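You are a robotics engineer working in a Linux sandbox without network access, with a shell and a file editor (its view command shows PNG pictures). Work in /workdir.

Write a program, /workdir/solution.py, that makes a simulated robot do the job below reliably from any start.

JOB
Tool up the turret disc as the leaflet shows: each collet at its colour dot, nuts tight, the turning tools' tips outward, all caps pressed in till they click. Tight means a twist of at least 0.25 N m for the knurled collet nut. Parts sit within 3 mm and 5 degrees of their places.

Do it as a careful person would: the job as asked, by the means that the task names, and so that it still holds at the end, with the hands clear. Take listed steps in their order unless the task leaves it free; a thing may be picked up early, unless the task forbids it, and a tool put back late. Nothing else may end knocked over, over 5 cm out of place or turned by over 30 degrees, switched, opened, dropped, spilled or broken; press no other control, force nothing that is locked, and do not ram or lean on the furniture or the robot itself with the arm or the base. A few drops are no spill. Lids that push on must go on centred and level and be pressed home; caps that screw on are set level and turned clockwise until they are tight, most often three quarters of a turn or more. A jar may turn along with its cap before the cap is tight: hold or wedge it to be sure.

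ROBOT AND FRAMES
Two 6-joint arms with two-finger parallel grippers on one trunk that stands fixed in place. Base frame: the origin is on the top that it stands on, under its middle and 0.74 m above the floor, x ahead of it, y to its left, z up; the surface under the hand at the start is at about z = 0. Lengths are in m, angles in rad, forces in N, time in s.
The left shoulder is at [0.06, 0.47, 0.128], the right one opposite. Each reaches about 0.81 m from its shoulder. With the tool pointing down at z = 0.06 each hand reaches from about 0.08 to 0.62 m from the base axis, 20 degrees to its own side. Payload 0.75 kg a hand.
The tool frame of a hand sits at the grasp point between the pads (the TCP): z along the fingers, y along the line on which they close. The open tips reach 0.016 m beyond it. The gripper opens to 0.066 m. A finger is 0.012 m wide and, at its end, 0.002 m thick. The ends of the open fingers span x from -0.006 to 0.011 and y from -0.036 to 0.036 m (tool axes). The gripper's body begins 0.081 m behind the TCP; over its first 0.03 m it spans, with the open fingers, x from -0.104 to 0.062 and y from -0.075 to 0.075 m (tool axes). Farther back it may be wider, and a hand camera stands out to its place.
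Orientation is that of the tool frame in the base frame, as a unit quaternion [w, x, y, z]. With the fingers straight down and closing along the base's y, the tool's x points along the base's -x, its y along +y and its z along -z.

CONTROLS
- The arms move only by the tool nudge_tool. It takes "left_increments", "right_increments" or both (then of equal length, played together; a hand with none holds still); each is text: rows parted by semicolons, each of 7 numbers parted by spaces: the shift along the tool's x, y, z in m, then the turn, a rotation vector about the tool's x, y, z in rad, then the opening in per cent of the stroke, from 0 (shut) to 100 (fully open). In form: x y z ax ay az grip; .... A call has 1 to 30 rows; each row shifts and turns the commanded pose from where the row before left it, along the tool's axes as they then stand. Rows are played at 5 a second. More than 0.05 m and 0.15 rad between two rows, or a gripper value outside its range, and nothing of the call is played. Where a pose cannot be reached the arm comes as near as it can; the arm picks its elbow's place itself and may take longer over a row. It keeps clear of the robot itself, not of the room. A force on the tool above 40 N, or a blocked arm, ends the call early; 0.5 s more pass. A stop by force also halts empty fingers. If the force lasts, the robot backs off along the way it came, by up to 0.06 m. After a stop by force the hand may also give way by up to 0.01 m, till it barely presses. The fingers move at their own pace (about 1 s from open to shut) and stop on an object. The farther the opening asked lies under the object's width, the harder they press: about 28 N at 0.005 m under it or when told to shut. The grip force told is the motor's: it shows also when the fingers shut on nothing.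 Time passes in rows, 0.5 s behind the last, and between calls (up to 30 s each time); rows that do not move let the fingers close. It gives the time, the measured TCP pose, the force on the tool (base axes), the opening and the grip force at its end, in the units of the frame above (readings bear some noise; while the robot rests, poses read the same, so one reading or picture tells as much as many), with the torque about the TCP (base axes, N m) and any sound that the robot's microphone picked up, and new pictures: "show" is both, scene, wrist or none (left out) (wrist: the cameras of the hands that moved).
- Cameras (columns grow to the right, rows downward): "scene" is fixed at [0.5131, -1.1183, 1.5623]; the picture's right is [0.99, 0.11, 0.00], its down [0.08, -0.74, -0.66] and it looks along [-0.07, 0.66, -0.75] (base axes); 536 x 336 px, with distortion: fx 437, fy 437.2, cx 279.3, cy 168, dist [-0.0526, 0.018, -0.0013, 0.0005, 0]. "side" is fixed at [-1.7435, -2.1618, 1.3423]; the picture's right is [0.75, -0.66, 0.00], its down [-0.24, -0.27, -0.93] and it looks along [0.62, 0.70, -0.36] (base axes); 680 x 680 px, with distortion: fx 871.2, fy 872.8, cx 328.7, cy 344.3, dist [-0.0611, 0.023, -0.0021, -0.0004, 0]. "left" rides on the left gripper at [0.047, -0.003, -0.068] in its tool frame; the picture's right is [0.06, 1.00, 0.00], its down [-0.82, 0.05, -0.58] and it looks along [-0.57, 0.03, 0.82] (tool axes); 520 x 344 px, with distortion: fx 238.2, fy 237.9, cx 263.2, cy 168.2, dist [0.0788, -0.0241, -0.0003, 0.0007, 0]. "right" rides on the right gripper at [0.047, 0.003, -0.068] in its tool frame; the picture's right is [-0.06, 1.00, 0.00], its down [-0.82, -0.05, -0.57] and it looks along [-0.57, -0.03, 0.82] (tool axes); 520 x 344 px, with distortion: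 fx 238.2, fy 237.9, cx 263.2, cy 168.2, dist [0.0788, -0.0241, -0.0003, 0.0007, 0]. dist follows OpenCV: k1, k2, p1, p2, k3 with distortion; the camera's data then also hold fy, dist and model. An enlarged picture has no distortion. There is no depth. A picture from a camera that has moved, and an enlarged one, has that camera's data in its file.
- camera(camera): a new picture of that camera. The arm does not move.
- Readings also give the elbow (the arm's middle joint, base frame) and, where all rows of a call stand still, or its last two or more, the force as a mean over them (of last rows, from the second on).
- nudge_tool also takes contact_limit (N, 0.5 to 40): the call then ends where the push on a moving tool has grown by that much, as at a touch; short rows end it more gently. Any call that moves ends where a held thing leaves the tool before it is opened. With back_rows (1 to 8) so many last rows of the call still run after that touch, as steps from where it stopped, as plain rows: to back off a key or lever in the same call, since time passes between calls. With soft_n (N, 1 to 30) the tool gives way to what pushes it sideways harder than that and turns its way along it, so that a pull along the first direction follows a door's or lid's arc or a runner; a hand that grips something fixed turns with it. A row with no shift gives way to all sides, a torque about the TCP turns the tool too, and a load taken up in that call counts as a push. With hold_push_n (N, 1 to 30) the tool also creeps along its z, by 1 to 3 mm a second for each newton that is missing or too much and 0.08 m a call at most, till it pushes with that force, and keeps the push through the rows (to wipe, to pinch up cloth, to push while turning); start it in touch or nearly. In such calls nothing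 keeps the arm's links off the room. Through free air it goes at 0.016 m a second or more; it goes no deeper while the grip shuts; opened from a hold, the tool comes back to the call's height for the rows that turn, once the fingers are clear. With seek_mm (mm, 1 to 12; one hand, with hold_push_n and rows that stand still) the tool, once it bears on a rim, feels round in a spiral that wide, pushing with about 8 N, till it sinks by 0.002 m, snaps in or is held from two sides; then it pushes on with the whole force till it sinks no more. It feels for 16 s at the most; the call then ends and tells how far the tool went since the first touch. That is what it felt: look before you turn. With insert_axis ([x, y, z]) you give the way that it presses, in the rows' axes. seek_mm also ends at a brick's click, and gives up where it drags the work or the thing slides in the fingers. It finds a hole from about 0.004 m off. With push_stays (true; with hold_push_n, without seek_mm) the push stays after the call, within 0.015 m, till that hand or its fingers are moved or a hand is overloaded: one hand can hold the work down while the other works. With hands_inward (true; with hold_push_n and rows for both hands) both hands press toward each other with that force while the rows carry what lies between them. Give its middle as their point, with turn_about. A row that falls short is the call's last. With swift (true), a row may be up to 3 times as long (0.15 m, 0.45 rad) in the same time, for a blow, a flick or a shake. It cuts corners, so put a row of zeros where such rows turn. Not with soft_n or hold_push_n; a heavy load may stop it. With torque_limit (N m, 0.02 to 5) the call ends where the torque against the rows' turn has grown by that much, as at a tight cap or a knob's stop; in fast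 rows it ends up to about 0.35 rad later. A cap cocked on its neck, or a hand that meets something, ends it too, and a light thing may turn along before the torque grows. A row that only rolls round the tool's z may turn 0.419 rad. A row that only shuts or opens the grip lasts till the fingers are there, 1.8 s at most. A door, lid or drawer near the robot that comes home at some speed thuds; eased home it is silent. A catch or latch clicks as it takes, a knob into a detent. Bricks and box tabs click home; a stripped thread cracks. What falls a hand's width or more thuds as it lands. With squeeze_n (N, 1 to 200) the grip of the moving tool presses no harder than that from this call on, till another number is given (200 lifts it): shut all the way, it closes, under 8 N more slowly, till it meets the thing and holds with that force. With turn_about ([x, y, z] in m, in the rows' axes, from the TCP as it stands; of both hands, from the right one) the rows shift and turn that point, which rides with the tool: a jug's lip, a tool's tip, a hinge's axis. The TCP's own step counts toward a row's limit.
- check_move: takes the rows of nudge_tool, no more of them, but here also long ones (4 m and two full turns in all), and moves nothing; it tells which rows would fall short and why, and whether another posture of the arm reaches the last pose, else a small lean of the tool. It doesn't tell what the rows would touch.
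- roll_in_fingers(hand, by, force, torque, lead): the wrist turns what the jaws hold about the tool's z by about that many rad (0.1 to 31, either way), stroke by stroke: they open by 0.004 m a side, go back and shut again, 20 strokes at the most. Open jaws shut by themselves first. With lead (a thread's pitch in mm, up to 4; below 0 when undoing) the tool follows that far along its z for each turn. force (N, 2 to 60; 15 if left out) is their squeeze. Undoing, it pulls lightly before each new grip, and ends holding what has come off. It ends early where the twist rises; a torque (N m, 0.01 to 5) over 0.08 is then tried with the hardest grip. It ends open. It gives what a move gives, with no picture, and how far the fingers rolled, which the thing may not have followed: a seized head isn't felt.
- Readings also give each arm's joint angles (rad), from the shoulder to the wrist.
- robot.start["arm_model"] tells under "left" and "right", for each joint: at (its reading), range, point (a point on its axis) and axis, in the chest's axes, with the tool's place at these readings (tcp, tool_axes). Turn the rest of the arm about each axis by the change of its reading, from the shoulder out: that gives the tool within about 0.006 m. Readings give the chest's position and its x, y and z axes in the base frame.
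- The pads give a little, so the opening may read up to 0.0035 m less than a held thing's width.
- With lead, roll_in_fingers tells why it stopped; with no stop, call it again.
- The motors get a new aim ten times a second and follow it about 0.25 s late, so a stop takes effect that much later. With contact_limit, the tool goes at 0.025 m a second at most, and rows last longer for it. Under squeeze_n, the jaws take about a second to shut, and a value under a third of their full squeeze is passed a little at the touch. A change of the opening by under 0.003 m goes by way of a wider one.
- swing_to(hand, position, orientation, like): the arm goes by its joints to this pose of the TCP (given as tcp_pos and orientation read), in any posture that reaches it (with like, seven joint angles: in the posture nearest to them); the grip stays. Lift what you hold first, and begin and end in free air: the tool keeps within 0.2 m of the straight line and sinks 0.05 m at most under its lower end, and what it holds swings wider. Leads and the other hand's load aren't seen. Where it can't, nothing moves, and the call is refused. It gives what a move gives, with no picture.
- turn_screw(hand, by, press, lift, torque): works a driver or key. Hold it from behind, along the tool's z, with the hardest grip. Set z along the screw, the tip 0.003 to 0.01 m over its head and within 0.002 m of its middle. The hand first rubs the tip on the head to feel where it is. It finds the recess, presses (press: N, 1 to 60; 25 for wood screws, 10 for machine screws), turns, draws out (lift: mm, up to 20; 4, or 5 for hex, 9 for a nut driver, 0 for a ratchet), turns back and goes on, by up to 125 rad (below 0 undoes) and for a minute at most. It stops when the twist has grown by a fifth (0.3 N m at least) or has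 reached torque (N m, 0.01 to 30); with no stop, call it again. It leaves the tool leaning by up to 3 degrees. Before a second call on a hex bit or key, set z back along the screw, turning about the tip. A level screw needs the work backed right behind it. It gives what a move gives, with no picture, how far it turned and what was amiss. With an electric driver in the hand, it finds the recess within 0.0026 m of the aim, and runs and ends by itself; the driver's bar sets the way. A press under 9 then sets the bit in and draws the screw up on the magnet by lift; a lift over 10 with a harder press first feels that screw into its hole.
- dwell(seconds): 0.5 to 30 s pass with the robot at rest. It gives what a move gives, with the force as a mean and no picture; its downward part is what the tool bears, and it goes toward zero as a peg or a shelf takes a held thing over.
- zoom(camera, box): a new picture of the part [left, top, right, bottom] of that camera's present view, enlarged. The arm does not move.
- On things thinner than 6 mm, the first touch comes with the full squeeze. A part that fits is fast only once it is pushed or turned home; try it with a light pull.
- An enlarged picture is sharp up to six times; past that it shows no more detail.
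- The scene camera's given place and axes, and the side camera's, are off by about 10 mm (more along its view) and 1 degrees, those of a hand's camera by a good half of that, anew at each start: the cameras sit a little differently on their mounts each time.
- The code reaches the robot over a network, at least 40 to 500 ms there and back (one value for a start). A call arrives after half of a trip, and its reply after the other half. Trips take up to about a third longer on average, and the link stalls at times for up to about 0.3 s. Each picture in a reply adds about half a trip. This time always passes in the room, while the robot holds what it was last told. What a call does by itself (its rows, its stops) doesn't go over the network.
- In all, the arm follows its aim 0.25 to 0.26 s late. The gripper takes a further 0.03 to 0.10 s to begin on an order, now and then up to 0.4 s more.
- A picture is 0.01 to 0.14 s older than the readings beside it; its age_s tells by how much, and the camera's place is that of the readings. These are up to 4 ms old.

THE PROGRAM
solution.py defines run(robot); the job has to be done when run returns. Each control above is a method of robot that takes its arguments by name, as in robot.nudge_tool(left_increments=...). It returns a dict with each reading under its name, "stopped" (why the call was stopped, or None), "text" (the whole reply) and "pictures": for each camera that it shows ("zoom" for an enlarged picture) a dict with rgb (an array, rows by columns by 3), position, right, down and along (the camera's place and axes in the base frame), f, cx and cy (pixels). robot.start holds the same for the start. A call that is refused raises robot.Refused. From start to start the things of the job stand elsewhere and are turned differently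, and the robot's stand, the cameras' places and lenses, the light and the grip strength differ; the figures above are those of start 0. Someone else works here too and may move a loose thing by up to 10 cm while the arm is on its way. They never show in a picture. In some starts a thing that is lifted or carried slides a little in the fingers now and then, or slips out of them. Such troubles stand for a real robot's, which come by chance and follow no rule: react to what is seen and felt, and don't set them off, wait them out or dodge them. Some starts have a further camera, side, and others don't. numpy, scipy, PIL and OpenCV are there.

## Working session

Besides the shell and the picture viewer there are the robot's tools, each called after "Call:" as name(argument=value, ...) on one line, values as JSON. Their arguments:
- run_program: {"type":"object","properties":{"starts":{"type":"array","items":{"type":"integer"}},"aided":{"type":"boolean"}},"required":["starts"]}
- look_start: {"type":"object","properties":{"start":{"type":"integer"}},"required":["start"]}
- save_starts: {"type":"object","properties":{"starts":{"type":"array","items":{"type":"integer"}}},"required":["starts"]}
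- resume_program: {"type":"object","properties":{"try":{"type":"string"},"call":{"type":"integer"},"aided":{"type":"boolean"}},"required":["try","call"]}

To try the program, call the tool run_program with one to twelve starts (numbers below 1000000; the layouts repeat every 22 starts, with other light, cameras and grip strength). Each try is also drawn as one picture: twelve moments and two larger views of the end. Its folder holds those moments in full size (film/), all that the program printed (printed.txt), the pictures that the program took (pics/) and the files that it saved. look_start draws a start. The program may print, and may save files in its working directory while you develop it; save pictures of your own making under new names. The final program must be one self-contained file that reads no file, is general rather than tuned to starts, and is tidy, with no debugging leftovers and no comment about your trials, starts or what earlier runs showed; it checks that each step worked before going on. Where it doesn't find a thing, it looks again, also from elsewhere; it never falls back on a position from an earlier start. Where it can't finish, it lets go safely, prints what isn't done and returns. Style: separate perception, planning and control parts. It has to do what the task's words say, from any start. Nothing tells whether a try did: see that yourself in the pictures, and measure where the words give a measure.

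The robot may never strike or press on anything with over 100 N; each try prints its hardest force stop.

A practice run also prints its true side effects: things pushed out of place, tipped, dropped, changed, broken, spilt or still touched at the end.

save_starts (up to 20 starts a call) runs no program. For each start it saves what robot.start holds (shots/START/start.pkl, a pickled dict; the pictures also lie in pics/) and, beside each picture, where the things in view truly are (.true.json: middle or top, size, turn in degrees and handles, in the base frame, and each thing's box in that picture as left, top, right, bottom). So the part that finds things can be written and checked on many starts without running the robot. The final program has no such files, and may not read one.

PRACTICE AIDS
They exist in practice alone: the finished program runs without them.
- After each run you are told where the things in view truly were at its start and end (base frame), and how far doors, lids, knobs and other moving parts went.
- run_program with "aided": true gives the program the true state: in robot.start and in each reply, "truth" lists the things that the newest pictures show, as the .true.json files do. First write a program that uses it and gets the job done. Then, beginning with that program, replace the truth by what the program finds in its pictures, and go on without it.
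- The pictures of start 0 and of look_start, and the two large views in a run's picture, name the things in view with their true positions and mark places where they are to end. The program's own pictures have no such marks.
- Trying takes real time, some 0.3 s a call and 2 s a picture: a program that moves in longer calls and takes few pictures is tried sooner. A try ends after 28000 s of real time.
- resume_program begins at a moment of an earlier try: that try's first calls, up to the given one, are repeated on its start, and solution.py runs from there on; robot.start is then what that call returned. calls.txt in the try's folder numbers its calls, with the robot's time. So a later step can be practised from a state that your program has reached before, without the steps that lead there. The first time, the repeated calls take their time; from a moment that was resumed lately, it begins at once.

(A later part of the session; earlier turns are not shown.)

```bash
cd /workdir; cat src/a_geometry.py src/c_view.py src/d_catalogue.py
```

```text
import copy
import itertools
import math
from collections import Counter
from functools import cached_property, lru_cache
from typing import NamedTuple

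import cv2
import numpy as np
from scipy.optimize import linear_sum_assignment
from scipy.spatial import ConvexHull
from scipy.spatial.transform import Rotation

MM = 0.001
DEG = math.pi / 180
X_AXIS, Y_AXIS, UP = np.eye(3)
POINTING_DOWN = np.diag([-1.0, 1, -1, 1])


# =============================================================================
# Geometry
# =============================================================================

def unit(v):
    v = np.asarray(v, float)
    return v / np.maximum(np.linalg.norm(v, axis=-1, keepdims=True), 1e-12)


def rot(vector):
    """Rotation matrix of a rotation vector."""
    return cv2.Rodrigues(np.asarray(vector, float))[0]


def rotvec(matrix):
    return Rotation.from_matrix(matrix).as_rotvec()


def pose(position=(0, 0, 0), axes=np.eye(3)):
    frame = np.eye(4)
    frame[:3, :3] = axes
    frame[:3, 3] = position
    return frame


def shift(x=0.0, y=0.0, z=0.0):
    return pose((x, y, z))


def turn(axis, angle):
    return pose(axes=rot(np.asarray(axis, float) * angle))


def twist(values):
    """Pose from a shift and a rotation vector."""
    return pose(values[:3], rot(values[3:6]))


def untwist(frame):
    return np.concatenate([frame[:3, 3], rotvec(frame[:3, :3])])


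def inverse(frame):
    return pose(-frame[:3, :3].T @ frame[:3, 3], frame[:3, :3].T)


def adjoint(frame):
    """Takes a small twist given in the frame to the same motion given in its parent."""
    axes = frame[:3, :3]
    return np.block([[axes, np.cross(frame[:3, 3], axes, axisb=0, axisc=0)], [np.zeros((3, 3)), axes]])


def apply(frame, points):
    return np.asarray(points) @ frame[:3, :3].T + frame[:3, 3]


def angle_between(a, b):
    return math.acos(np.clip(unit(a) @ unit(b), -1, 1))


def wrap(angle, period=2 * math.pi):
    return (angle + period / 2) % period - period / 2


def ramp(value, start, end):
    """0 up to start, then growing with the square to 1 at end."""
    return np.maximum((value - start) / (end - start), 0) ** 2


def blend(a, b, share):
    """The pose that lies a share of the way along the straight line from a to b."""
    return a @ twist(untwist(inverse(a) @ b) * share)


def swing(a, b):
    """Smallest rotation that takes direction a to direction b."""
    axis = np.cross(unit(a), unit(b))
    if np.linalg.norm(axis) < 1e-9:
        axis = np.cross(a, X_AXIS if abs(unit(a)[0]) < 0.9 else Y_AXIS)
    return rot(unit(axis) * angle_between(a, b))


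def heading(frame):
    return math.atan2(frame[1, 0], frame[0, 0])


def rectangle(half_x, half_y, corner=0.0):
    """Anticlockwise outline, with its corners cut off if asked."""
    x, y, c = half_x, half_y, corner
    if not corner:
        return np.array([(x, y), (-x, y), (-x, -y), (x, -y)])
    return np.array([(x, y - c), (x - c, y), (c - x, y), (-x, y - c),
                     (-x, c - y), (c - x, -y), (x - c, -y), (x, c - y)])


def regular(sides, apothem):
    angles = (np.arange(sides) + 0.5) * 2 * math.pi / sides
    return np.column_stack([np.cos(angles), np.sin(angles)]) * apothem / math.cos(math.pi / sides)


class Solid:
    """A convex piece of a body: its faces' planes, and points along its edges."""

    def __init__(self, corners, colour, spacing):
        hull = ConvexHull(corners)
        planes = np.unique(np.round(hull.equations, 6), axis=0)
        self.normals, self.offsets = planes[:, :3], -planes[:, 3]
        self.corners = corners[hull.vertices]
        self.colour = colour
        skin = [self.corners]
        for face, (ends, beside) in enumerate(zip(hull.simplices, hull.neighbors)):
            for k, other in enumerate(beside):
                if other > face and hull.equations[face, :3] @ hull.equations[other, :3] < 0.999:
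                    a, b = corners[np.delete(ends, k)]
                    skin.append(np.linspace(a, b, int(np.linalg.norm(b - a) / spacing) + 2)[1:-1])
        self.skin = np.vstack(skin)


class Shape:
    """A body as convex solids plus points along the edges that a camera can see.

    The builders take millimetres; everything stored is in metres.
    """

    def __init__(self, spacing=2.0):
        self.spacing = spacing
        self.edges = np.zeros((0, 13))   # point, tangent, the two faces' normals, weight
        self.cones = []                  # round faces, whose outline depends on the view
        self.solids = []
        self.colour = "steel"

    def in_colour(self, colour):
        """Set the colour of the solids that are added next."""
        self.colour = colour
        return self

    def _add(self, points, tangents, normal_a, normal_b, weight):
        columns = np.broadcast_arrays(points * MM, tangents, normal_a, normal_b)
        rows = np.hstack(columns + (np.full((len(points), 1), weight),))
        self.edges = np.vstack([self.edges, rows])

    def line(self, start, end, normal_a, normal_b, weight=1.0):
        start, end = np.asarray(start, float), np.asarray(end, float)
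        count = max(1, round(np.linalg.norm(end - start) / self.spacing))
        steps = (np.arange(count)[:, None] + 0.5) / count
        self._add(start + steps * (end - start), unit(end - start), unit(normal_a), unit(normal_b), weight)
        return self

    def outline(self, corners, z, weight=1.0):
        """A polygon drawn on, or cut into, an upward face."""
        for a, b in zip(corners, np.roll(corners, -1, axis=0)):
            self.line((*a, z), (*b, z), UP, UP, weight)
        return self

    def circle(self, radius, z, centre=(0, 0), faces=((0, 1), (0, 1)), weight=1.0):
        """A ring edge; faces gives the (radial, axial) normals on its two sides."""
        count = max(16, round(2 * math.pi * radius / self.spacing))
        angles = np.arange(count) * 2 * math.pi / count
        radial = np.column_stack([np.cos(angles), np.sin(angles), np.zeros(count)])
        normals = [unit(radial * out + UP * up) for out, up in faces]
        self._add(radial * radius + (*centre, z), np.cross(UP, radial), *normals, weight)
        return self

    def solid(self, corners):
        self.solids.append(Solid(np.asarray(corners, float) * MM, self.colour, 1.5 * self.spacing * MM))
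        return self

    def box(self, xs, ys, zs):
        return self.solid(list(itertools.product(xs, ys, zs)))

    def prism(self, corners, bottom, top, weight=1.0, foot=1.0):
        corners = np.asarray(corners, float)
        following = np.roll(corners, -1, axis=0)
        sides = unit(np.cross(np.pad(following - corners, ((0, 0), (0, 1))), UP))
        for i, (a, b) in enumerate(zip(corners, following)):
            self.line((*a, top), (*b, top), UP, sides[i], weight)
            if foot:
                self.line((*a, bottom), (*b, bottom), -UP, sides[i], weight * foot)
            self.line((*a, bottom), (*a, top), sides[i - 1], sides[i], weight)
        return self.solid([(*c, z) for c in corners for z in (bottom, top)])

    def lathe(self, profile, centre=(0, 0), weight=1.0):
        """A convex turned body; profile lists (radius, z) from the bottom up."""
        profile = np.asarray(profile, float)
        steps = np.diff(profile, axis=0)
        normals = np.vstack([(0, -1), unit(steps[:, ::-1] * (1, -1)), (0, 1)])
        for i, (radius, z) in enumerate(profile):
            self.circle(radius, z, centre, normals[i:i + 2], weight)
        for a, b, normal in zip(profile, profile[1:], normals[1:]):
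            count = round(np.linalg.norm(b - a) / self.spacing)
            if count:
                along = a + (np.arange(count)[:, None] + 0.5) / count * (b - a)
                self.cones.append((along * MM, normal, np.array([*centre, 0]) * MM, weight))
        ring = regular(16, 0.99)
        return self.solid([(*(c * radius + centre), z) for radius, z in profile for c in ring])

    @cached_property
    def corners(self):
        return np.vstack([solid.corners for solid in self.solids])

    @cached_property
    def skin(self):
        return np.vstack([solid.skin for solid in self.solids])

    @cached_property
    def bounds(self):
        return np.array([self.corners.min(axis=0), self.corners.max(axis=0)])

    @cached_property
    def middle(self):
        return self.bounds.mean(axis=0)

    @cached_property
    def radius(self):
        return np.linalg.norm(self.corners - self.middle, axis=1).max()

    def hides(self, points, eye, margin=0.0):
        """Whether the body, grown by margin, lies between the eye and each point."""
        rays = eye - points
        lengths = np.linalg.norm(rays, axis=1)
        rays = rays / lengths[:, None]
        hidden = np.zeros(len(points), bool)
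        for solid in self.solids:
            slope = solid.normals @ rays.T
            slope[np.abs(slope) < 1e-9] = 1e-9
            reach = (solid.offsets[:, None] + margin - solid.normals @ points.T) / slope
            enter = np.where(slope < 0, reach, 0).max(axis=0, initial=0)
            leave = np.where(slope > 0, reach, lengths).min(axis=0)
            leave = np.minimum(leave, lengths)
            hidden |= leave - enter > 1.5 * MM
        return hidden

    @cached_property
    def planes(self):
        """All solids' planes, padded to the same number for each."""
        most = max(len(solid.offsets) for solid in self.solids)
        return np.array([np.resize(np.column_stack([solid.normals, solid.offsets]), (most, 4)) for solid in self.solids])

    def distance_to(self, points):
        """About how far each point is from the body; negative inside."""
        return (self.planes[..., :3] @ points.T - self.planes[..., 3:]).max(axis=1).min(axis=0)

    def moved(self, before, after):
        """The longest way that any of its corners has gone between two poses."""
        return np.linalg.norm(apply(after, self.corners) - apply(before, self.corners), axis=1).max()

    def seen_from(self, eye):
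        """Points, tangents and weights of the edges that are visible from the eye."""
        sight = unit(eye - self.edges[:, :3])
        facing = np.maximum((sight * self.edges[:, 6:9]).sum(1), (sight * self.edges[:, 9:12]).sum(1))
        rows = [self.edges[facing > 0.03][:, [0, 1, 2, 3, 4, 5, 12]]]
        for along, (out, up), centre, weight in self.cones:
            x, y, z = eye - centre
            radius, height = along[0]
            cosine = (out * radius - up * (z - height)) / (out * math.hypot(x, y) + 1e-12)
            if abs(cosine) < 1:
                for angle in math.atan2(y, x) + np.array([1, -1]) * math.acos(cosine):
                    radial = np.array([math.cos(angle), math.sin(angle), 0])
                    points = centre + along[:, :1] * radial + along[:, 1:] * UP
                    rows.append(np.hstack([points, np.tile([*(out * UP - up * radial), weight], (len(points), 1))]))
        rows = np.vstack(rows)
        rows = rows[~self.hides(rows[:, :3], eye)]
        return rows[:, :3], rows[:, 3:6], rows[:, 6]
# =============================================================================
# Perception: pictures and edge fitting
# =============================================================================

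COLOURS = ["table", "grey", "white", "steel", "black", "red", "orange", "yellow", "gold", "green", "blue"]
TABLE_COLOUR = np.array([70, 112, 113], np.float32)


class View:
    """A picture with its lens; frame is the camera's pose (right, down, along)."""

    def __init__(self, picture):
        self.rgb = np.ascontiguousarray(picture["rgb"], np.uint8)
        self.height, self.width = self.rgb.shape[:2]
        self.focal = np.array([picture["f"], picture.get("fy", picture["f"])], float)
        self.centre = np.array([picture["cx"], picture["cy"]], float)
        self.dist = np.array(picture.get("dist", np.zeros(5)), float)
        axes = np.column_stack([picture["right"], picture["down"], picture["along"]])
        self.frame = pose(picture["position"], Rotation.from_matrix(axes).as_matrix())
        self.blocked = np.zeros((self.height, self.width), bool)
        self.gains = np.ones(3, np.float32)

    @cached_property
    def tones(self):
        return cv2.GaussianBlur(np.log(self.rgb.astype(np.float32) + 25), (0, 0), 0.7)

    def project(self, points):
        """Pixels of points that are given in the camera's frame."""
        xy = points[..., :2] / np.maximum(points[..., 2:], 1e-3)
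        x, y = xy[..., 0], xy[..., 1]
        k1, k2, p1, p2, _ = self.dist
        r2 = np.minimum(x * x + y * y, 2.5)
        scale = 1 + k1 * r2 + k2 * r2 * r2
        bent = np.stack([x * scale + 2 * p1 * x * y + p2 * (r2 + 2 * x * x),
                         y * scale + 2 * p2 * x * y + p1 * (r2 + 2 * y * y)], axis=-1)
        return bent * self.focal + self.centre

    def pixels(self, points):
        return self.project(apply(inverse(self.frame), points))

    def rays(self, pixels):
        """Directions in the camera's frame, scaled to unit depth."""
        lens = np.array([[self.focal[0], 0, self.centre[0]], [0, self.focal[1], self.centre[1]], [0, 0, 1]])
        xy = cv2.undistortPoints(np.asarray(pixels, float).reshape(-1, 1, 2), lens, self.dist)[:, 0]
        return np.column_stack([xy, np.ones(len(xy))])

    def on_level(self, pixels, z):
        """Where the rays through the pixels meet the level plane at height z."""
        rays = self.rays(pixels) @ self.frame[:3, :3].T
        eye = self.frame[:3, 3]
        return eye + rays * ((z - eye[2]) / np.minimum(rays[:, 2], -1e-3))[:, None]

    def shows(self, pixels, border=2):
        u, v = np.rint(np.clip(pixels, -1e4, 1e4)).astype(int).T
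        inside = (u >= border) & (v >= border) & (u < self.width - border) & (v < self.height - border)
        return inside & ~self.blocked[np.clip(v, 0, self.height - 1), np.clip(u, 0, self.width - 1)]

    @cached_property
    def grain(self):
        """The edge strength that plain surfaces show."""
        steps = np.linalg.norm(self.tones[::3, 2:] - self.tones[::3, :-2], axis=2)[~self.blocked[::3, 1:-1]] / 2
        return max(0.008, 1.3 * np.median(steps))

    def edge_profiles(self, pixels, normals, reach):
        """Edge strength along each normal, from -reach to reach pixels."""
        steps = np.arange(-reach - 1, reach + 2)[None, :, None]
        total = 0
        for aside in (-1.2, 0, 1.2):
            spots = pixels[:, None] + steps * normals[:, None] + aside * (normals[:, ::-1] * (1, -1))[:, None]
            total = total + cv2.remap(self.tones, spots.astype(np.float32), None, cv2.INTER_LINEAR,
                                      borderMode=cv2.BORDER_REPLICATE)
        return np.linalg.norm(total[:, 2:] - total[:, :-2], axis=2) / 6

    @cached_property
    def edge_maps(self):
        """For each of eight directions, how surely an edge runs that way near each pixel."""
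        smooth = cv2.GaussianBlur(self.tones, (0, 0), 0.7)
        blur = max(1.0, self.focal[0] / 300)
< truncated lines 361-408 >
...w = (hue > 16) & (hue < 36) & (saturation > 110) & (value > 45)
        return {"table": table, "yellow": yellow, "gold": yellow,
                "red": ((hue < 6) | (hue > 172)) & (saturation > 110) & (value > 60),
                "orange": (hue >= 6) & (hue <= 16) & (saturation > 140) & (value > 80),
                "green": (hue > 54) & (hue < 78) & (saturation > 95) & (value > 45),
                "blue": (hue > 101) & (hue < 125) & (saturation > 105) & (value > 55),
                "black": ~table & (value < 92) & ((saturation < 105) | (value < 45)),
                "white": pale & (value > 125), "grey": pale & (value > 55), "steel": pale & (value > 55)}


class HandView(View):
    """A hand camera's picture, placed by the arm's calibration, with the fingers masked out."""

    def __init__(self, picture, chain, reply):
        super().__init__(picture)
        self.chain = chain
        self.read_frame = self.frame
        self.joints = chain.read_joints(reply)
        self.gap = reply[chain.side + "_finger_gap"]
        self.relocate()

    def relocate(self):
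        self.frame = self.chain.true_camera(self.read_frame, self.joints)
        self.gains = self.chain.camera_gains
        fingers = self.paint([(finger_shape(round(self.gap / MM, 1)), self.frame @ inverse(self.chain.true_mount()))])
        margin = int(self.focal[0] / (110 if self.chain.calibrated else 22))
        self.blocked = cv2.dilate(fingers, np.ones((2 * margin + 1, 2 * margin + 1))) > 0
        self.__dict__.pop("colours", None)


def outline_in(view, shape, in_camera, others=()):
    """The shape's visible edge points with their pixels, picture normals and weights.

    others lists (shape, pose in the camera) of things that may stand in the way.
    """
    points, tangents, weights = shape.seen_from(inverse(in_camera)[:3, 3])
    spots = apply(in_camera, points)
    pixels = view.project(spots)
    steps = view.project(apply(in_camera, points + tangents * 1e-4)) - pixels
    keep = view.shows(pixels) & (spots[:, 2] > 0.01)
    middle = apply(in_camera, shape.middle)
    for other, frame in others:
        centre = apply(frame, other.middle)
        nearest = middle * np.clip(centre @ middle / (middle @ middle), 0, 1)
        if np.linalg.norm(centre - nearest) < other.radius + shape.radius:
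            back = inverse(frame)
            keep[keep] = ~other.hides(apply(back, spots[keep]), back[:3, 3])
    return points[keep], pixels[keep], unit(steps[keep, ::-1] * (1, -1)), weights[keep]


def match_edges(view, shape, in_camera, reach, others=()):
    """For each visible edge point, the picture's best edge within reach pixels.

    Returns the points, their normals, the matched pixels, the matches' weights
    and the points' own weights.
    """
    points, pixels, normals, weights = outline_in(view, shape, in_camera, others)
    if not len(points):
        return points, normals, pixels, weights, weights
    reach = max(2, int(round(reach)))
    strength = view.edge_profiles(pixels, normals, reach + 1)
    left, middle, right = strength[:, :-2], strength[:, 1:-1], strength[:, 2:]
    offsets = np.arange(-reach, reach + 1)
    quality = np.clip((middle - view.grain) / (middle + view.grain), 0, 1) * ((middle >= left) & (middle > right))
    best = np.argmax(quality * np.exp(-0.5 * (offsets / (0.7 * reach)) ** 2), axis=1)
    pick = np.arange(len(points)), best
    fine = 0.5 * (left - right)[pick] / np.minimum((left - 2 * middle + right)[pick], -1e-6)
    found = pixels + normals * (offsets[best] + np.clip(fine, -0.5, 0.5))[:, None]
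    return points, normals, found, weights * quality[pick] * view.shows(found), weights
# =============================================================================
# The job's things (sizes in millimetres, each part from its foot up)
# =============================================================================

HUB_HEIGHT = 8.5
DISC_LEVEL = 59.8
COLLET_STATIONS = {"red": 2, "yellow": 4, "green": 7}


def station(number, radius=101.7, height=0.0):
    """A station's place on the disc's face, with x pointing outward."""
    return turn(UP, (number - 1) * 45 * DEG) @ shift(radius * MM, 0, height * MM)


def dot(colour):
    return station(COLLET_STATIONS[colour], 46, HUB_HEIGHT)


def disc_shape():
    shape = Shape(4.0).in_colour("grey").prism(regular(8, 133.2), -40, 0, foot=0)
    shape.prism(regular(8, 78), 0, HUB_HEIGHT, foot=0).circle(21, HUB_HEIGHT)
    shape.spacing = 2.5
    for number in range(1, 9):
        shape.circle(10.2, 0, station(number)[:2, 3] / MM)
    for colour in COLLET_STATIONS:
        shape.circle(8.6, HUB_HEIGHT, dot(colour)[:2, 3] / MM, weight=2)
    return shape


def plate_shape():
    shape = Shape(4.0).in_colour("white").prism(rectangle(78.6, 118.9), -36.5, 0, foot=0.3)
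    for centre in itertools.product((-42.1, 42.1), (-82.2, 0, 82.2)):
        shape.circle(10.5, 0, centre)
    return shape


def leaflet_shape():
    shape, face = Shape(8.0).in_colour("white"), (-260, 0, 143)
    corners = np.array([(0, -210, 0), (0, 210, 0), (143, 210, 260), (143, -210, 260)])
    for a, b in zip(corners, np.roll(corners, -1, axis=0)):
        shape.line(a, b, face, face)
    return shape.solid([*corners, (195, -210, 0), (195, 210, 0)])


def mast_shape():
    shape = Shape(6.0).in_colour("grey").lathe([(52, 0), (52, 45)]).in_colour("black").lathe([(45, 45), (34, 115)])
    return shape.solid([(x + back, y, z) for back, z, size in ((0, 100, 22), (-190, 700, 60)) for x, y in regular(8, size)])


def arm_base_shape():
    shape = Shape(5.0).in_colour("black").prism(regular(8, 100), 0, 8).lathe([(66, 8), (63, 80)])
    return shape.lathe([(52, 80), (45, 150)]).box((-185, -60), (-55, 55), (0, 62))


PAD_X = 3.0 * MM
TIP_Z = 16.0 * MM
PAD = shift(PAD_X, 0, TIP_Z - 5 * MM)


@lru_cache(maxsize=None)
def finger_shape(gap):
    """Both fingers in the tool's frame; the edges are those that the camera sees of open ones."""
    shape = Shape(2.0).in_colour("black")
    tip = [(8.1, 0, 16), (8.1, 1.7, 16), (-1.7, 0, 16), (-1.7, 1.7, 16)]
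    middle = [(18.9, 3, -29), (18.9, 15.2, -29), (-9.5, 0, -29), (-9.5, 14, -29)]
    root = [(26, 4, -68), (26, 21, -68), (-16, 0, -68), (-16, 21, -68)]
    for side in (1, -1):
        a, b, c = ((np.array(ring) + (0, gap / 2, 0)) * (1, side, 1) for ring in (tip, middle, root))
        shape.line(a[1], b[1], -UP, -UP).line(a[2], b[2], -UP, -UP)
        shape.line(a[0], a[2], -UP, -UP, 4).line(a[0], a[1], -UP, -UP, 4)
        shape.solid([*a, *b]).solid([*b, *c])
    return shape


@lru_cache(maxsize=None)
def hand_shape(gap):
    """The room that the whole hand takes, a little more than it looks."""
    shape = Shape(5.0).box((-26, 33), (-79, 79), (-109, -66)).box((20, 66), (-22, 22), (-100, -61))
    shape.box((-119, -50), (-31, 31), (-146, -84)).box((-60, 39), (-39, 39), (-235, -95))
    shape.spacing = 2.0
    rings = [((8.1, -2), 1.7, 16), ((22, -25), 27, -45), ((26, -26), 30, -68)]
    for side in (1, -1):
        shape.solid([(x, side * (gap / 2 + y), z) for xs, thickness, z in rings for x in xs for y in (0, thickness)])
    return shape


def cap_shape(colour, stem, neck, head, top, bevel):
    shape = Shape(2.0).in_colour(colour).lathe([(stem, 0), (stem, neck)])
    return shape.lathe([(head, neck), (head, top - bevel), (head - bevel, top)])


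def holder_shape(colour):
    shape = Shape(2.5).lathe([(9, 0), (9, 32)], weight=0.5)
    return shape.in_colour(colour).prism(rectangle(23, 23, 2.5), 32, 50)


def collet_shape(colour, mouth):
    shape = Shape(1.5).lathe([(9.5, 0), (12.5, 23.8)], weight=0.5)
    return shape.in_colour(colour).lathe([(12.5, 23.8), (12.5, 33.2), (11.55, 35)]).circle(mouth, 35)


def drill_shape(colour, radius, length, point):
    shape = Shape(2.0).in_colour(colour).lathe([(radius, 0), (radius, length - point)])
    return shape.solid([(x, y, length - point) for x, y in regular(8, radius * 0.9)] + [(0, 0, length)])


def nut_shape():
    shape = Shape(2.0).in_colour("black").lathe([(20.5, 0), (20.5, 25.1), (19.7, 26)])
    return shape.circle(9.2, 26).circle(16, 0, faces=((0, -1), (0, -1)))


def turning_tool_shape(colour, insert):
    shape = Shape(1.5).in_colour(colour).box((-6, 6), (-6, 6), (0, 66)).box((0, 13.5), (-6, 6), (54, 66))
    corners = np.array([(-6, 0, 0), (6, 0, 0), (6, 0, 54), (13.5, 0, 54), (13.5, 0, 66), (-6, 0, 66)])
    faces, side = [-UP, X_AXIS, -UP, X_AXIS, UP, -X_AXIS], 6 * Y_AXIS
    for i, (a, b) in enumerate(zip(corners, np.roll(corners, -1, axis=0))):
        shape.line(a + side, b + side, faces[i], side).line(a - side, b - side, faces[i], -side)
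        shape.line(a - side, a + side, faces[i - 1], faces[i])
    return shape.in_colour("gold").prism(insert, 66, 70).circle(1.9, 70, (11.7, 0), weight=0.5)


class Band(NamedTuple):
    """A stretch of a part's axis that the fingers can take: round, or flat on `sides` sides."""
    bottom: float
    top: float
    width: float
    sides: int = 0
    cost: float = 0.0


class Kind:
    """A sort of thing.

    symmetry is how often it looks the same in a turn about its axis (0: always).
    rests lists the (tilt, spin) in degrees at which it can lie on a level surface.
    """

    def __init__(self, name, shape, colour, symmetry, rests=((0, 0),), bands=(), level=None):
        self.name, self.shape, self.colour, self.symmetry, self.bands = name, shape, colour, symmetry, bands
        self.rests = []
        for tilt, spin in rests:
            tipped = turn(Y_AXIS, tilt * DEG) @ turn(UP, spin * DEG)
            x, y, _ = apply(tipped, shape.middle)
            height = -apply(tipped, shape.corners)[:, 2].min() if level is None else level
            self.rests.append(shift(-x, -y, height) @ tipped)
        self.level = self.rests[0][2, 3]
        self.stands = np.ptp(shape.corners[shape.corners[:, 2] < MM, 0]) > 11 * MM or len(rests) == 1
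        self.free_rests = self.rests if self.stands else self.rests[1:]

    def twins(self, frame, round_count=24):
        """The poses that look the same as the given one."""
        count = self.symmetry or round_count
        return np.array([frame @ turn(UP, 2 * math.pi * k / count) for k in range(count)])

    def headings(self, rest, step):
        """The turns about the vertical that give different looks to a resting pose."""
        upright = abs(rest[2, 2]) > 0.99
        if upright and not self.symmetry:
            return [0.0]
        return np.arange(0, 2 * math.pi / (self.symmetry if upright else 1) - 1e-6, step)


def tilts(*angles):
    return [(angle, 0) for angle in angles]


DISC = Kind("disc", disc_shape(), "grey", 1, level=DISC_LEVEL * MM)
PLATE = Kind("plate", plate_shape(), "white", 2)
RACK = Kind("rack", Shape(3.0).in_colour("white").prism(rectangle(60.1, 117.9), -29, 0, foot=0.3), "white", 2)
LEAFLET = Kind("leaflet", leaflet_shape(), "white", 1)
MAST = Kind("mast", mast_shape(), "black", 1)
ARM_BASE = Kind("arm base", arm_base_shape(), "black", 1)

BLUE_CAP = Kind("blue cap", cap_shape("blue", 8.8, 13.5, 16, 24.1, 1.55), "blue", 0,
                tilts(0, 62.6, 90, 180), [Band(13.5, 22.5, 32), Band(0, 13.5, 18, cost=1)])
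ORANGE_CAP = Kind("orange cap", cap_shape("orange", 19.9, 10.4, 26, 22.8, 2.1), "orange", 0,
                  tilts(0, 60, 90, 180), [Band(10.4, 21, 52), Band(0, 10.4, 39.8, cost=1)])
CAPS = (BLUE_CAP, ORANGE_CAP)
FLANGE, SHANK = Band(32, 50, 46, 4), Band(0, 32, 18, cost=3)
COLLET_HOLDER = Kind("collet holder", holder_shape("steel").lathe([(16, 50), (16, 73), (15.1, 74)]).circle(13, 74),
                     "steel", 4,
                     tilts(0, 66.4, 90, 108, 180), [FLANGE, Band(50, 73, 32, cost=1.5), SHANK])
TURNING_HOLDER = Kind("turning holder", holder_shape("black").prism(rectangle(16, 16), 50, 74).outline(rectangle(7.2, 7.2), 74),
                      "black", 4, tilts(0, 66.4, 90, 106, 180), [FLANGE, Band(50, 74, 32, 4), SHANK])
HOLDERS = (COLLET_HOLDER, TURNING_HOLDER)
COLLETS = {colour: Kind(colour + " collet", collet_shape(colour, mouth), colour, 0, tilts(0, 86, 180),
                        [Band(22, 34, 25), Band(0, 20, 22.5, cost=2)])
           for colour, mouth in (("red", 5.2), ("yellow", 6.2), ("green", 7.2))}
SPOT_DRILL = Kind("spot drill", drill_shape("gold", 4, 66, 4), "gold", 0, tilts(0, 90), [Band(0, 62, 8)])
TWIST_DRILL = Kind("twist drill", drill_shape("black", 5, 76, 3), "black", 0, tilts(0, 90), [Band(0, 73, 10)])
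REAMER = Kind("reamer", drill_shape("steel", 6, 74, 1), "steel", 0, tilts(0, 90), [Band(0, 73, 12)])
NUT = Kind("nut", nut_shape(), "black", 0, tilts(0, 90, 180), [Band(0, 25, 41.5)])
NUT_OPENING = 54
NUT_LEAD = 1.7
TOOL_RESTS = [(0, 0), (90, 90), (90, -90), (90, 180), (76, 0)]
TOOL_BANDS = [Band(0, 65, 12, 4)]
FACING_TOOL = Kind("facing tool", turning_tool_shape("black", [(23.1, 0), (12, 5.7), (1.9, 0), (12, -5.7)]), "black", 1,
                   TOOL_RESTS, TOOL_BANDS)
THREADING_TOOL = Kind("threading tool", turning_tool_shape("steel", [(21.5, 0), (7.2, 5.9), (7.2, -5.9)]), "steel", 1,
                      TOOL_RESTS, TOOL_BANDS)

# The rack has one row of holes for the collets and one for the tools: where a thing's foot is in each.
RACK_ROWS = [(tuple(COLLETS.values()), [shift(-33 * MM, y * MM, -9 * MM) for y in (-75, 0, 75)]),
             ((SPOT_DRILL, TWIST_DRILL, REAMER, FACING_TOOL, THREADING_TOOL),
              [shift(32.5 * MM, y * MM, -25 * MM) for y in (-96, -48, 0, 48, 96)])]
RACKED = [kind for row, _ in RACK_ROWS for kind in row]


class Step(NamedTuple):
    """One part's fitting: its station (0: the middle), and its foot's height above the disc there.

    entry is how far it is let in, and proud how much of that is left when its own weight has done its part;
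    over is how far before that it is already passing round something.
    """
    kind: Kind
    number: int
    height: float
    entry: float
    proud: float = 0.0
    seat: Kind = DISC
    over: float = 0.0

    @property
    def place(self):
        return station(self.number, height=self.height) if self.number else shift(z=self.height * MM)

    def __str__(self):
        return f"the {self.kind.name} " + (f"at station {self.number}" if self.number else "in the middle")


DRILLS = {"green": REAMER, "yellow": TWIST_DRILL, "red": SPOT_DRILL}
STEPS = ([Step(ORANGE_CAP, 0, 0, 8.5, 2)]
         + [Step(BLUE_CAP, number, -11, 11, 2) for number in (3, 6, 8)]
         + [Step(COLLET_HOLDER, number, -32, 32) for number in (4, 2, 7)]
         + [Step(TURNING_HOLDER, number, -32, 32) for number in (5, 1)]
         + [Step(COLLETS[colour], COLLET_STATIONS[colour], 18.4, 24, 0, COLLET_HOLDER) for colour in COLLETS]
         + [Step(DRILLS[colour], COLLET_STATIONS[colour], 18, 35.4, 0, COLLETS[colour]) for colour in COLLETS]
         + [Step(NUT, number, 31, 17, 5.5, COLLET_HOLDER, 49) for number in (7, 4, 2)]
         + [Step(FACING_TOOL, 1, 18, 24, 0, TURNING_HOLDER), Step(THREADING_TOOL, 5, 18, 24, 0, TURNING_HOLDER)])
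PARTS = [step.kind for step in STEPS]
```

```bash
cd /workdir; sed -n 74,132p src/c_view.py; cat src/b_kinematics.py src/e_fitting.py src/f_calibration.py src/g_world.py
```

```text
    @cached_property
    def edge_maps(self):
        """For each of eight directions, how surely an edge runs that way near each pixel."""
        smooth = cv2.GaussianBlur(self.tones, (0, 0), 0.7)
        blur = max(1.0, self.focal[0] / 300)
        dx, dy = cv2.Sobel(smooth, -1, 1, 0) / 8, cv2.Sobel(smooth, -1, 0, 1) / 8
        xx, yy, xy = (dx * dx).sum(2), (dy * dy).sum(2), (dx * dy).sum(2)
        strength = np.sqrt(xx + yy)
        direction = 0.5 * np.arctan2(2 * xy, xx - yy)
        floor = 1.3 * self.grain
        quality = np.clip((strength - floor) / (strength + floor), 0, 1) * ~self.blocked
        return np.array([cv2.GaussianBlur(quality * np.cos(direction - k * math.pi / 8) ** 8, (0, 0), blur) * blur ** 0.7
                         for k in range(8)], np.float32)

    def box_round(self, pixels, most_zoom):
        """A part of the picture, of its own proportions, that holds the pixels."""
        size = np.array([self.width, self.height])
        low, high = pixels.min(axis=0) - 4, pixels.max(axis=0) + 4
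        span = size * np.clip(((high - low) / size).max(), 1 / most_zoom, 1)
        corner = np.clip((low + high - span) / 2, 0, size - span)
        return [int(value) for value in (*corner, *(corner + span))]

    def silhouette(self, solid, frame, floor):
        """Corner pixels of the area that a solid covers above a level, or None if it is out of sight."""
        spots = apply(frame, solid.skin)
        spots = apply(inverse(self.frame), spots[spots[:, 2] > floor])
        spots = spots[np.abs(spots[:, :2]).max(axis=1) < 3 * spots[:, 2]]
        return cv2.convexHull(np.rint(self.project(spots)).astype(np.int32)) if len(spots) > 2 else None

    def paint(self, bodies, floor=-np.inf):
        """A picture of the colour numbers that these (shape, pose) would show; 0 where there is none."""
        canvas = np.zeros((self.height, self.width), np.uint8)
        for shape, frame in bodies:
            eye = apply(inverse(frame), self.frame[:3, 3])
            for solid in sorted(shape.solids, key=lambda s: -(s.normals @ eye - s.offsets).max()):
                corners = self.silhouette(solid, frame, floor)
                if corners is not None:
                    cv2.fillConvexPoly(canvas, corners, COLOURS.index(solid.colour))
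        return canvas

    def table_colour(self):
        hue, saturation, value = cv2.split(cv2.cvtColor(self.rgb, cv2.COLOR_RGB2HSV))
        return self.rgb[(abs(hue - 90.0) < 12) & (saturation > 60) & (value > 50) & ~self.blocked]

    @cached_property
    def colours(self):
        """For each colour's name, the pixels that may be of that colour."""
        rgb = cv2.GaussianBlur(self.rgb, (0, 0), 0.7) * self.gains
        hsv = cv2.cvtColor(np.clip(rgb, 0, 255).astype(np.uint8), cv2.COLOR_RGB2HSV)
        hue, saturation, value = cv2.split(hsv)
        table = (hue > 80) & (hue < 99) & (saturation > 62) & (value > 38)
        pale = saturation < 62
        yellow = (hue > 16) & (hue < 36) & (saturation > 110) & (value > 45)
        return {"table": table, "yellow": yellow, "gold": yellow,
                "red": ((hue < 6) | (hue > 172)) & (saturation > 110) & (value > 60),
                "orange": (hue >= 6) & (hue <= 16) & (saturation > 140) & (value > 80),
                "green": (hue > 54) & (hue < 78) & (saturation > 95) & (value > 45),
                "blue": (hue > 101) & (hue < 125) & (saturation > 105) & (value > 55),
                "black": ~table & (value < 92) & ((saturation < 105) | (value < 45)),
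# =============================================================================
# Geometry: the arms
# =============================================================================

class Chain:
    """One arm's kinematics, and the calibration that turns readings into true poses."""

    # Joint offsets, joint sag per N m, then the camera's shift and turn on its mount.
    ERROR_SPREAD = np.array([1 * DEG, 0.5 * DEG, 0.5 * DEG, 3 * DEG, 2 * DEG, 3 * DEG]
                            + [0.001 * DEG, 0.05 * DEG, 0.1 * DEG, 0.3 * DEG, 0.3 * DEG, 0.3 * DEG]
                            + [4 * MM, 4 * MM, 8 * MM, 0.5 * DEG, 0.5 * DEG, 0.5 * DEG])

    def __init__(self, start, side):
        model = start["arm_model"][side]
        joints = [0, 1, 3, 4, 5, 6]
        points = np.array(model["point"])[joints] + start["chest position"]
        mirror = math.copysign(1, model["axis"][0][2])
        self.side = side
        self.signs = np.array([mirror, 1, 1, mirror, 1, mirror])
        self.limits = np.sort(np.array(model["range"])[joints] * self.signs[:, None], axis=1)
        self.shoulder = points[1]
        self.upper = np.linalg.norm(points[2] - points[1])
        self.fore = np.linalg.norm(points[4] - points[2])
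        self.hand = np.linalg.norm(np.add(model["tcp"], start["chest position"]) - points[4])
        elbow = points[2] - points[1]
        outward = rot(UP * mirror * model["at"][0]) @ X_AXIS
        self.crank = math.atan2(elbow @ outward, elbow[2]) - model["at"][1]
        self.mount = inverse(self.read_tool(start)) @ View(start["pictures"][side]).frame
        self.errors = np.zeros(len(self.ERROR_SPREAD))
        self.calibrated = False
        self.camera_gains = np.ones(3, np.float32)

    def read_tool(self, reply):
        w, x, y, z = reply[self.side + "_orientation"]
        return pose(reply[self.side + "_tcp_pos"], Rotation.from_quat([x, y, z, w]).as_matrix())

    def read_joints(self, reply):
        return np.delete(reply[self.side + "_joint angles"], 2) * self.signs

    def links(self, q):
        """A point on each joint's axis, the axes, and the tool's pose."""
        yawed = rot(UP * q[0])
        elbow = self.shoulder + yawed @ rot(Y_AXIS * (q[1] + self.crank))[:, 2] * self.upper
        fore = yawed @ rot(Y_AXIS * (q[1] + q[2]))
        wrist = elbow + fore[:, 2] * self.fore
        rolled = fore @ rot(UP * q[3])
        tool = rolled @ rot(Y_AXIS * q[4]) @ rot(UP * q[5])
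        points = np.array([self.shoulder, self.shoulder, elbow, wrist, wrist, wrist])
        axes = np.array([UP, yawed[:, 1], yawed[:, 1], fore[:, 2], rolled[:, 1], tool[:, 2]])
        return points, axes, pose(wrist + tool[:, 2] * self.hand, tool)

    def stretch(self, tools):
        """How far the wrist is from the shoulder, as a share of the straight arm."""
        wrists = tools[..., :3, 3] - tools[..., :3, 2] * self.hand - self.shoulder
        return np.linalg.norm(wrists, axis=-1) / (self.upper + self.fore)

    def joints_for(self, tools):
        """Joint angles for one or many poses, elbow up and wrist unflipped; the nearest if out of reach."""
        x, y, z = np.moveaxis(tools[..., :3, 3] - tools[..., :3, 2] * self.hand - self.shoulder, -1, 0)
        span = np.clip(self.stretch(tools), 0.02, 1 - 1e-6) * (self.upper + self.fore)
        slope = np.arctan2(np.hypot(x, y), z)
        upper = slope - np.arccos((span ** 2 + self.upper ** 2 - self.fore ** 2) / (2 * span * self.upper))
        fore = slope + np.arccos((span ** 2 + self.fore ** 2 - self.upper ** 2) / (2 * span * self.fore))
        yaw = np.arctan2(y, x)
        across = np.stack([-np.sin(yaw), np.cos(yaw), 0 * yaw], axis=-1)
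        along = np.stack([np.cos(yaw) * np.sin(fore), np.sin(yaw) * np.sin(fore), np.cos(fore)], axis=-1)
        wrist = np.stack([np.cross(across, along), across, along], axis=-2) @ tools[..., :3, :3]
        return np.stack([yaw, upper - self.crank, fore - upper + self.crank,
                         np.arctan2(wrist[..., 1, 2], wrist[..., 0, 2]), np.arccos(np.clip(wrist[..., 2, 2], -1, 1)),
                         np.arctan2(wrist[..., 2, 1], -wrist[..., 2, 0])], axis=-1)

    def play(self, q):
        """How far each joint trails its command before friction lets it move."""
        reach = np.linalg.norm((self.links(q)[2][:3, 3] - self.shoulder)[:2])
        return np.array([2.4, 4 + 21 * reach, 9, 2.2, 3.8, 2.4]) * 1e-3

    def strain(self, tools, heavy=False, leeway=0):
        """How awkward each pose is for the arm; infinite where it should not go, unless there is leeway.

        In a nearly straight arm the joints' friction reads as a large force, the more so under a heavy load.
        """
        q, stretch, margin = self.joints_for(tools), self.stretch(tools), 0.16 - 0.07 * leeway
        inside = ((q > self.limits[:, 0] + margin) & (q < self.limits[:, 1] - margin)).all(axis=-1)
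        possible = (inside & (stretch < 0.977 + 0.01 * leeway) & (q[..., 4] > (15 - 3 * leeway) * DEG)
                    & (np.abs(q[..., 0]) < 2.2))
        cost = (ramp(stretch, 0.9, 0.945 if heavy else 0.975) * 3 + ramp(q[..., 4], 40 * DEG, 14 * DEG) * 2
                + ramp(np.abs(q[..., 3]), 0.8, 2.9) * 2 + ramp(np.abs(q[..., 5]), 0.5, 2.9) * 0.6)
        return np.where(possible, cost, np.inf)

    def correction(self, q, errors):
        """The motion, in the base frame, from the pose that is read to the true one."""
        points, axes, tool = self.links(q)
        shoulder, elbow, wrist = points[1:4]
        centres = np.array([shoulder, 0.4 * shoulder + 0.6 * elbow, 0.65 * elbow + 0.35 * wrist,
                            0.15 * elbow + 0.85 * wrist, 0.75 * wrist + 0.25 * tool[:3, 3],
                            apply(tool, (-0.01, 0, -0.09))])
        weights = np.array([0, 7.7, 3.1, 4.0, 2.0, 6.4])
        carried = np.cumsum(weights[::-1])[::-1, None]
        moments = np.cumsum((centres * weights[:, None])[::-1], axis=0)[::-1] - points * carried
        torques = moments[:, 0] * axes[:, 1] - moments[:, 1] * axes[:, 0]
        motion = np.eye(4)
        for point, axis, angle in zip(points, axes, errors[:6] + errors[6:12] * torques):
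            turned = rot(axis * angle)
            motion = motion @ pose(point - turned @ point, turned)
        return motion

    def true_tool(self, read, q):
        return self.correction(q, self.errors) @ read

    def true_mount(self, errors=None):
        return self.mount @ twist((self.errors if errors is None else errors)[12:])

    def true_camera(self, read, q, errors=None):
        errors = self.errors if errors is None else errors
        return self.correction(q, errors) @ read @ twist(errors[12:])

    def reading_for(self, true):
        """The pose that must be read for the tool to be truly at the given one."""
        read = true
        for _ in range(3):
            read = inverse(self.correction(self.joints_for(read), self.errors)) @ true
        return read
class Fit:
    """A pose found from pictures: how well the edges bear it out, and how well it is pinned down."""

    def __init__(self, frame, support, seen, information):
        self.frame = frame
        self.support = support           # share of the visible edges that were found
        self.seen = seen                 # how many edge points were in view
        self.information = information   # on a twist in the body's own frame


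def fit_pose(shape, frame, views, reaches, spread, axes=np.eye(3), others=(), prior=None):
    """Refine a pose so that the shape's edges lie on those of the pictures.

    reaches gives each round's search distance in metres. spread is how far the pose may
    be from the prior, as three shifts of its middle and three turns along the given axes.
    """
    prior = frame if prior is None else prior
    to_hinge = adjoint(inverse(pose(shape.middle, prior[:3, :3].T @ axes)))
    stiffness = to_hinge.T @ np.diag(1 / np.square(spread)) @ to_hinge
    sights = [(view, inverse(view.frame)) for view in views]
    for reach in reaches:
        matches, seen = [], 0.0
        for view, into in sights:
            local = into @ frame
            pixels = max(2.0, reach * view.focal[0] / max(apply(local, shape.middle)[2], 0.03))
            *match, weights = match_edges(view, shape, local, pixels, [(s, into @ f) for s, f in others])
            matches.append((view, into, pixels, *match))
            seen += weights.sum()
        for _ in range(2):
            information, pull, found = np.zeros((6, 6)), np.zeros(6), 0.0
            for view, into, pixels, points, normals, targets, weights in matches:
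                local = into @ frame
                spots = apply(local, points)
                misses = ((view.project(spots) - targets) * normals).sum(1)
                slopes = np.column_stack([normals, -(normals * spots[:, :2]).sum(1) / spots[:, 2]])
                slopes = (slopes * view.focal[0] / spots[:, 2:]) @ local[:3, :3]
                slopes = np.hstack([slopes, np.cross(points, slopes)])
                trust = weights / (1 + (misses / (0.45 * pixels)) ** 2) ** 2
                noise = max(1.5, 0.6 * pixels) ** 2
                information += slopes.T @ (slopes * trust[:, None]) / noise
                pull += slopes.T @ (trust * misses) / noise
                found += trust.sum()
            pull += stiffness @ untwist(inverse(prior) @ frame)
            frame = frame @ twist(-np.linalg.solve(information + stiffness, pull))
    return Fit(frame, found / max(seen, 1e-6), seen, information)
# =============================================================================
# Perception: calibration of the arms and their cameras
# =============================================================================

class Calibration:
    """Finds both arms' errors together with the places of the level things that they saw."""

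    VIEW_NOISE = np.array([0.3 * MM] * 3 + [0.1 * DEG] * 3)

    def __init__(self, chains):
        self.chains = chains
        self.sightings = []

    def add(self, view, thing, fit):
        """Note where a thing was seen from a hand's camera; thing is None for its own fingers."""
        back = inverse(fit.frame) @ view.frame
        carry = adjoint(back)
        cover = np.linalg.inv(fit.information + 1e-3 * np.eye(6)) + carry @ np.diag(self.VIEW_NOISE ** 2) @ carry.T
        self.sightings.append((view, thing, back, np.linalg.cholesky(np.linalg.inv(cover)).T))

    def solve(self):
        things = [thing for thing in dict.fromkeys(sighting[1] for sighting in self.sightings) if thing]
        size = len(Chain.ERROR_SPREAD)
        arm_slots = {chain: np.arange(size) + size * i for i, chain in enumerate(self.chains)}
        thing_slots = {thing: np.arange(4) + 2 * size + 4 * i for i, thing in enumerate(things)}
        values = np.concatenate([chain.errors for chain in self.chains]
                                + [[*thing.frame[:3, 3], heading(thing.frame)] for thing in things])
        means, spreads = values.copy(), np.ones(len(values))
        for slots in arm_slots.values():
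            means[slots], spreads[slots] = 0, Chain.ERROR_SPREAD
        for thing, slots in thing_slots.items():
            means[slots[2]], spreads[slots[2]] = thing.kind.level, 0.5 * MM
        for patience in (1e4, 100, 30):
            normal, pull = np.diag(1 / spreads ** 2), (values - means) / spreads ** 2
            for sighting in self.sightings:
                slots = np.concatenate([arm_slots[sighting[0].chain], thing_slots.get(sighting[1], [])]).astype(int)
                miss = self.misfit(sighting, values[slots])
                slopes = np.array([self.misfit(sighting, values[slots] + step) - miss
                                   for step in np.eye(len(slots)) * 1e-6]) / 1e-6
                trust = 1 / (1 + miss @ miss / patience)
                normal[np.ix_(slots, slots)] += trust * slopes @ slopes.T
                pull[slots] += trust * slopes @ miss
            values = values - np.linalg.solve(normal, pull)
        for chain, slots in arm_slots.items():
            chain.errors = values[slots]
        for thing, slots in thing_slots.items():
            thing.frame = pose(values[slots[:3]], rot(UP * values[slots[3]]))

    @staticmethod
    def misfit(sighting, values):
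        view, thing, back, root = sighting
        if thing is None:
            return root @ untwist(back @ inverse(view.chain.true_mount(values)))
        camera = view.chain.true_camera(view.read_frame, view.joints, values[:-4])
        return root @ untwist(back @ inverse(camera) @ pose(values[-4:-1], rot(UP * values[-1])))
# =============================================================================
# Perception: what is where
# =============================================================================

class Thing:
    def __init__(self, kind, frame):
        self.kind = kind
        self.shape = kind.shape
        self.frame = frame
        self.fitted = False   # whether it is in its place on the disc

    @property
    def middle(self):
        return apply(self.frame, self.shape.middle)


class World:
    CELL = 5 * MM

    def __init__(self, chains):
        self.things = [Thing(MAST, np.eye(4))] + [Thing(ARM_BASE, shift(*chain.shoulder[:2])) for chain in chains]
        self.grid = np.stack(np.meshgrid(np.arange(-0.2, 0.9, self.CELL), np.arange(-0.8, 0.95, self.CELL), [0.0],
                                         indexing="ij"), axis=-1)[:, :, 0]
        self.setbacks = []   # tool poses at which the present step has gone wrong
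        self.on_table = (self.grid[..., 0] > -0.06) & (np.abs(self.grid[..., 1] - 0.1) < 0.7)

    def add(self, kind, frame):
        self.things.append(Thing(kind, frame))
        return self.things[-1]

    def all_of(self, kind):
        return [thing for thing in self.things if thing.kind is kind]

    def bodies(self, *apart_from):
        """(shape, pose) of the things, the large ones first."""
        things = sorted(self.things, key=lambda thing: -thing.shape.radius)
        return [(thing.shape, thing.frame) for thing in things if thing not in apart_from]

    def rack_round(self, frame):
        """The rack, if a thing at this pose stands in one of its holes."""
        for rack in self.all_of(RACK):
            if frame[2, 2] > 0.95 and rack.shape.distance_to(apply(inverse(rack.frame), [frame[:3, 3] + UP * 4 * MM])) < -2 * MM:
                return rack
        return None

    def has_room(self, shape, frame, *apart_from):
        """Whether a shape could be at this pose without lying inside a known thing."""
        core = apply(frame, shape.middle + 0.75 * (np.vstack([shape.corners, shape.middle]) - shape.middle))
        return all(other.distance_to(apply(inverse(place), core)).min() > -2 * MM
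                   for other, place in self.bodies(self.rack_round(frame), *apart_from))

    def ground(self, points):
        """The height of the level surface that a thing would rest on at each point."""
        heights = np.zeros(points.shape[:-1])
        for thing in self.things:
            if thing.kind in (DISC, PLATE, RACK, ARM_BASE):
                local = apply(inverse(thing.frame), points)[..., :2]
                for solid in thing.shape.solids:
                    walls = np.abs(solid.normals[:, 2]) < 0.5
                    inside = (local @ solid.normals[walls, :2].T < solid.offsets[walls]).all(axis=-1)
                    heights = np.where(inside, np.maximum(heights, solid.corners[:, 2].max() + thing.frame[2, 3]), heights)
        return heights

    def mosaic(self, views, maps, points):
        """The mean of the views' maps at the points, nearer views counting more; NaN marks no evidence."""
        total, weights = np.zeros(points.shape[:2]), np.full(points.shape[:2], 1.0)
        for view, values in zip(views, maps):
            spots = apply(inverse(view.frame), points)
            values = np.where(view.blocked, np.nan, values).astype(np.float32)
            seen = cv2.remap(values, view.project(spots).astype(np.float32), None, cv2.INTER_NEAREST, borderValue=np.nan)
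            weight = (np.isfinite(seen) & (spots[..., 2] > 0.03)) * (0.6 / np.linalg.norm(spots, axis=-1)) ** 4
            total += weight * np.nan_to_num(seen)
            weights += weight
        return total / weights

    def find_table(self, views):
        teal = self.mosaic(views, [view.colours["table"] for view in views], self.grid) > 0.4
        teal = cv2.morphologyEx(teal.astype(np.uint8), cv2.MORPH_OPEN, np.ones((7, 7)))
        self.on_table = cv2.fillConvexPoly(teal.copy(), cv2.convexHull(cv2.findNonZero(teal)), 1) > 0
```

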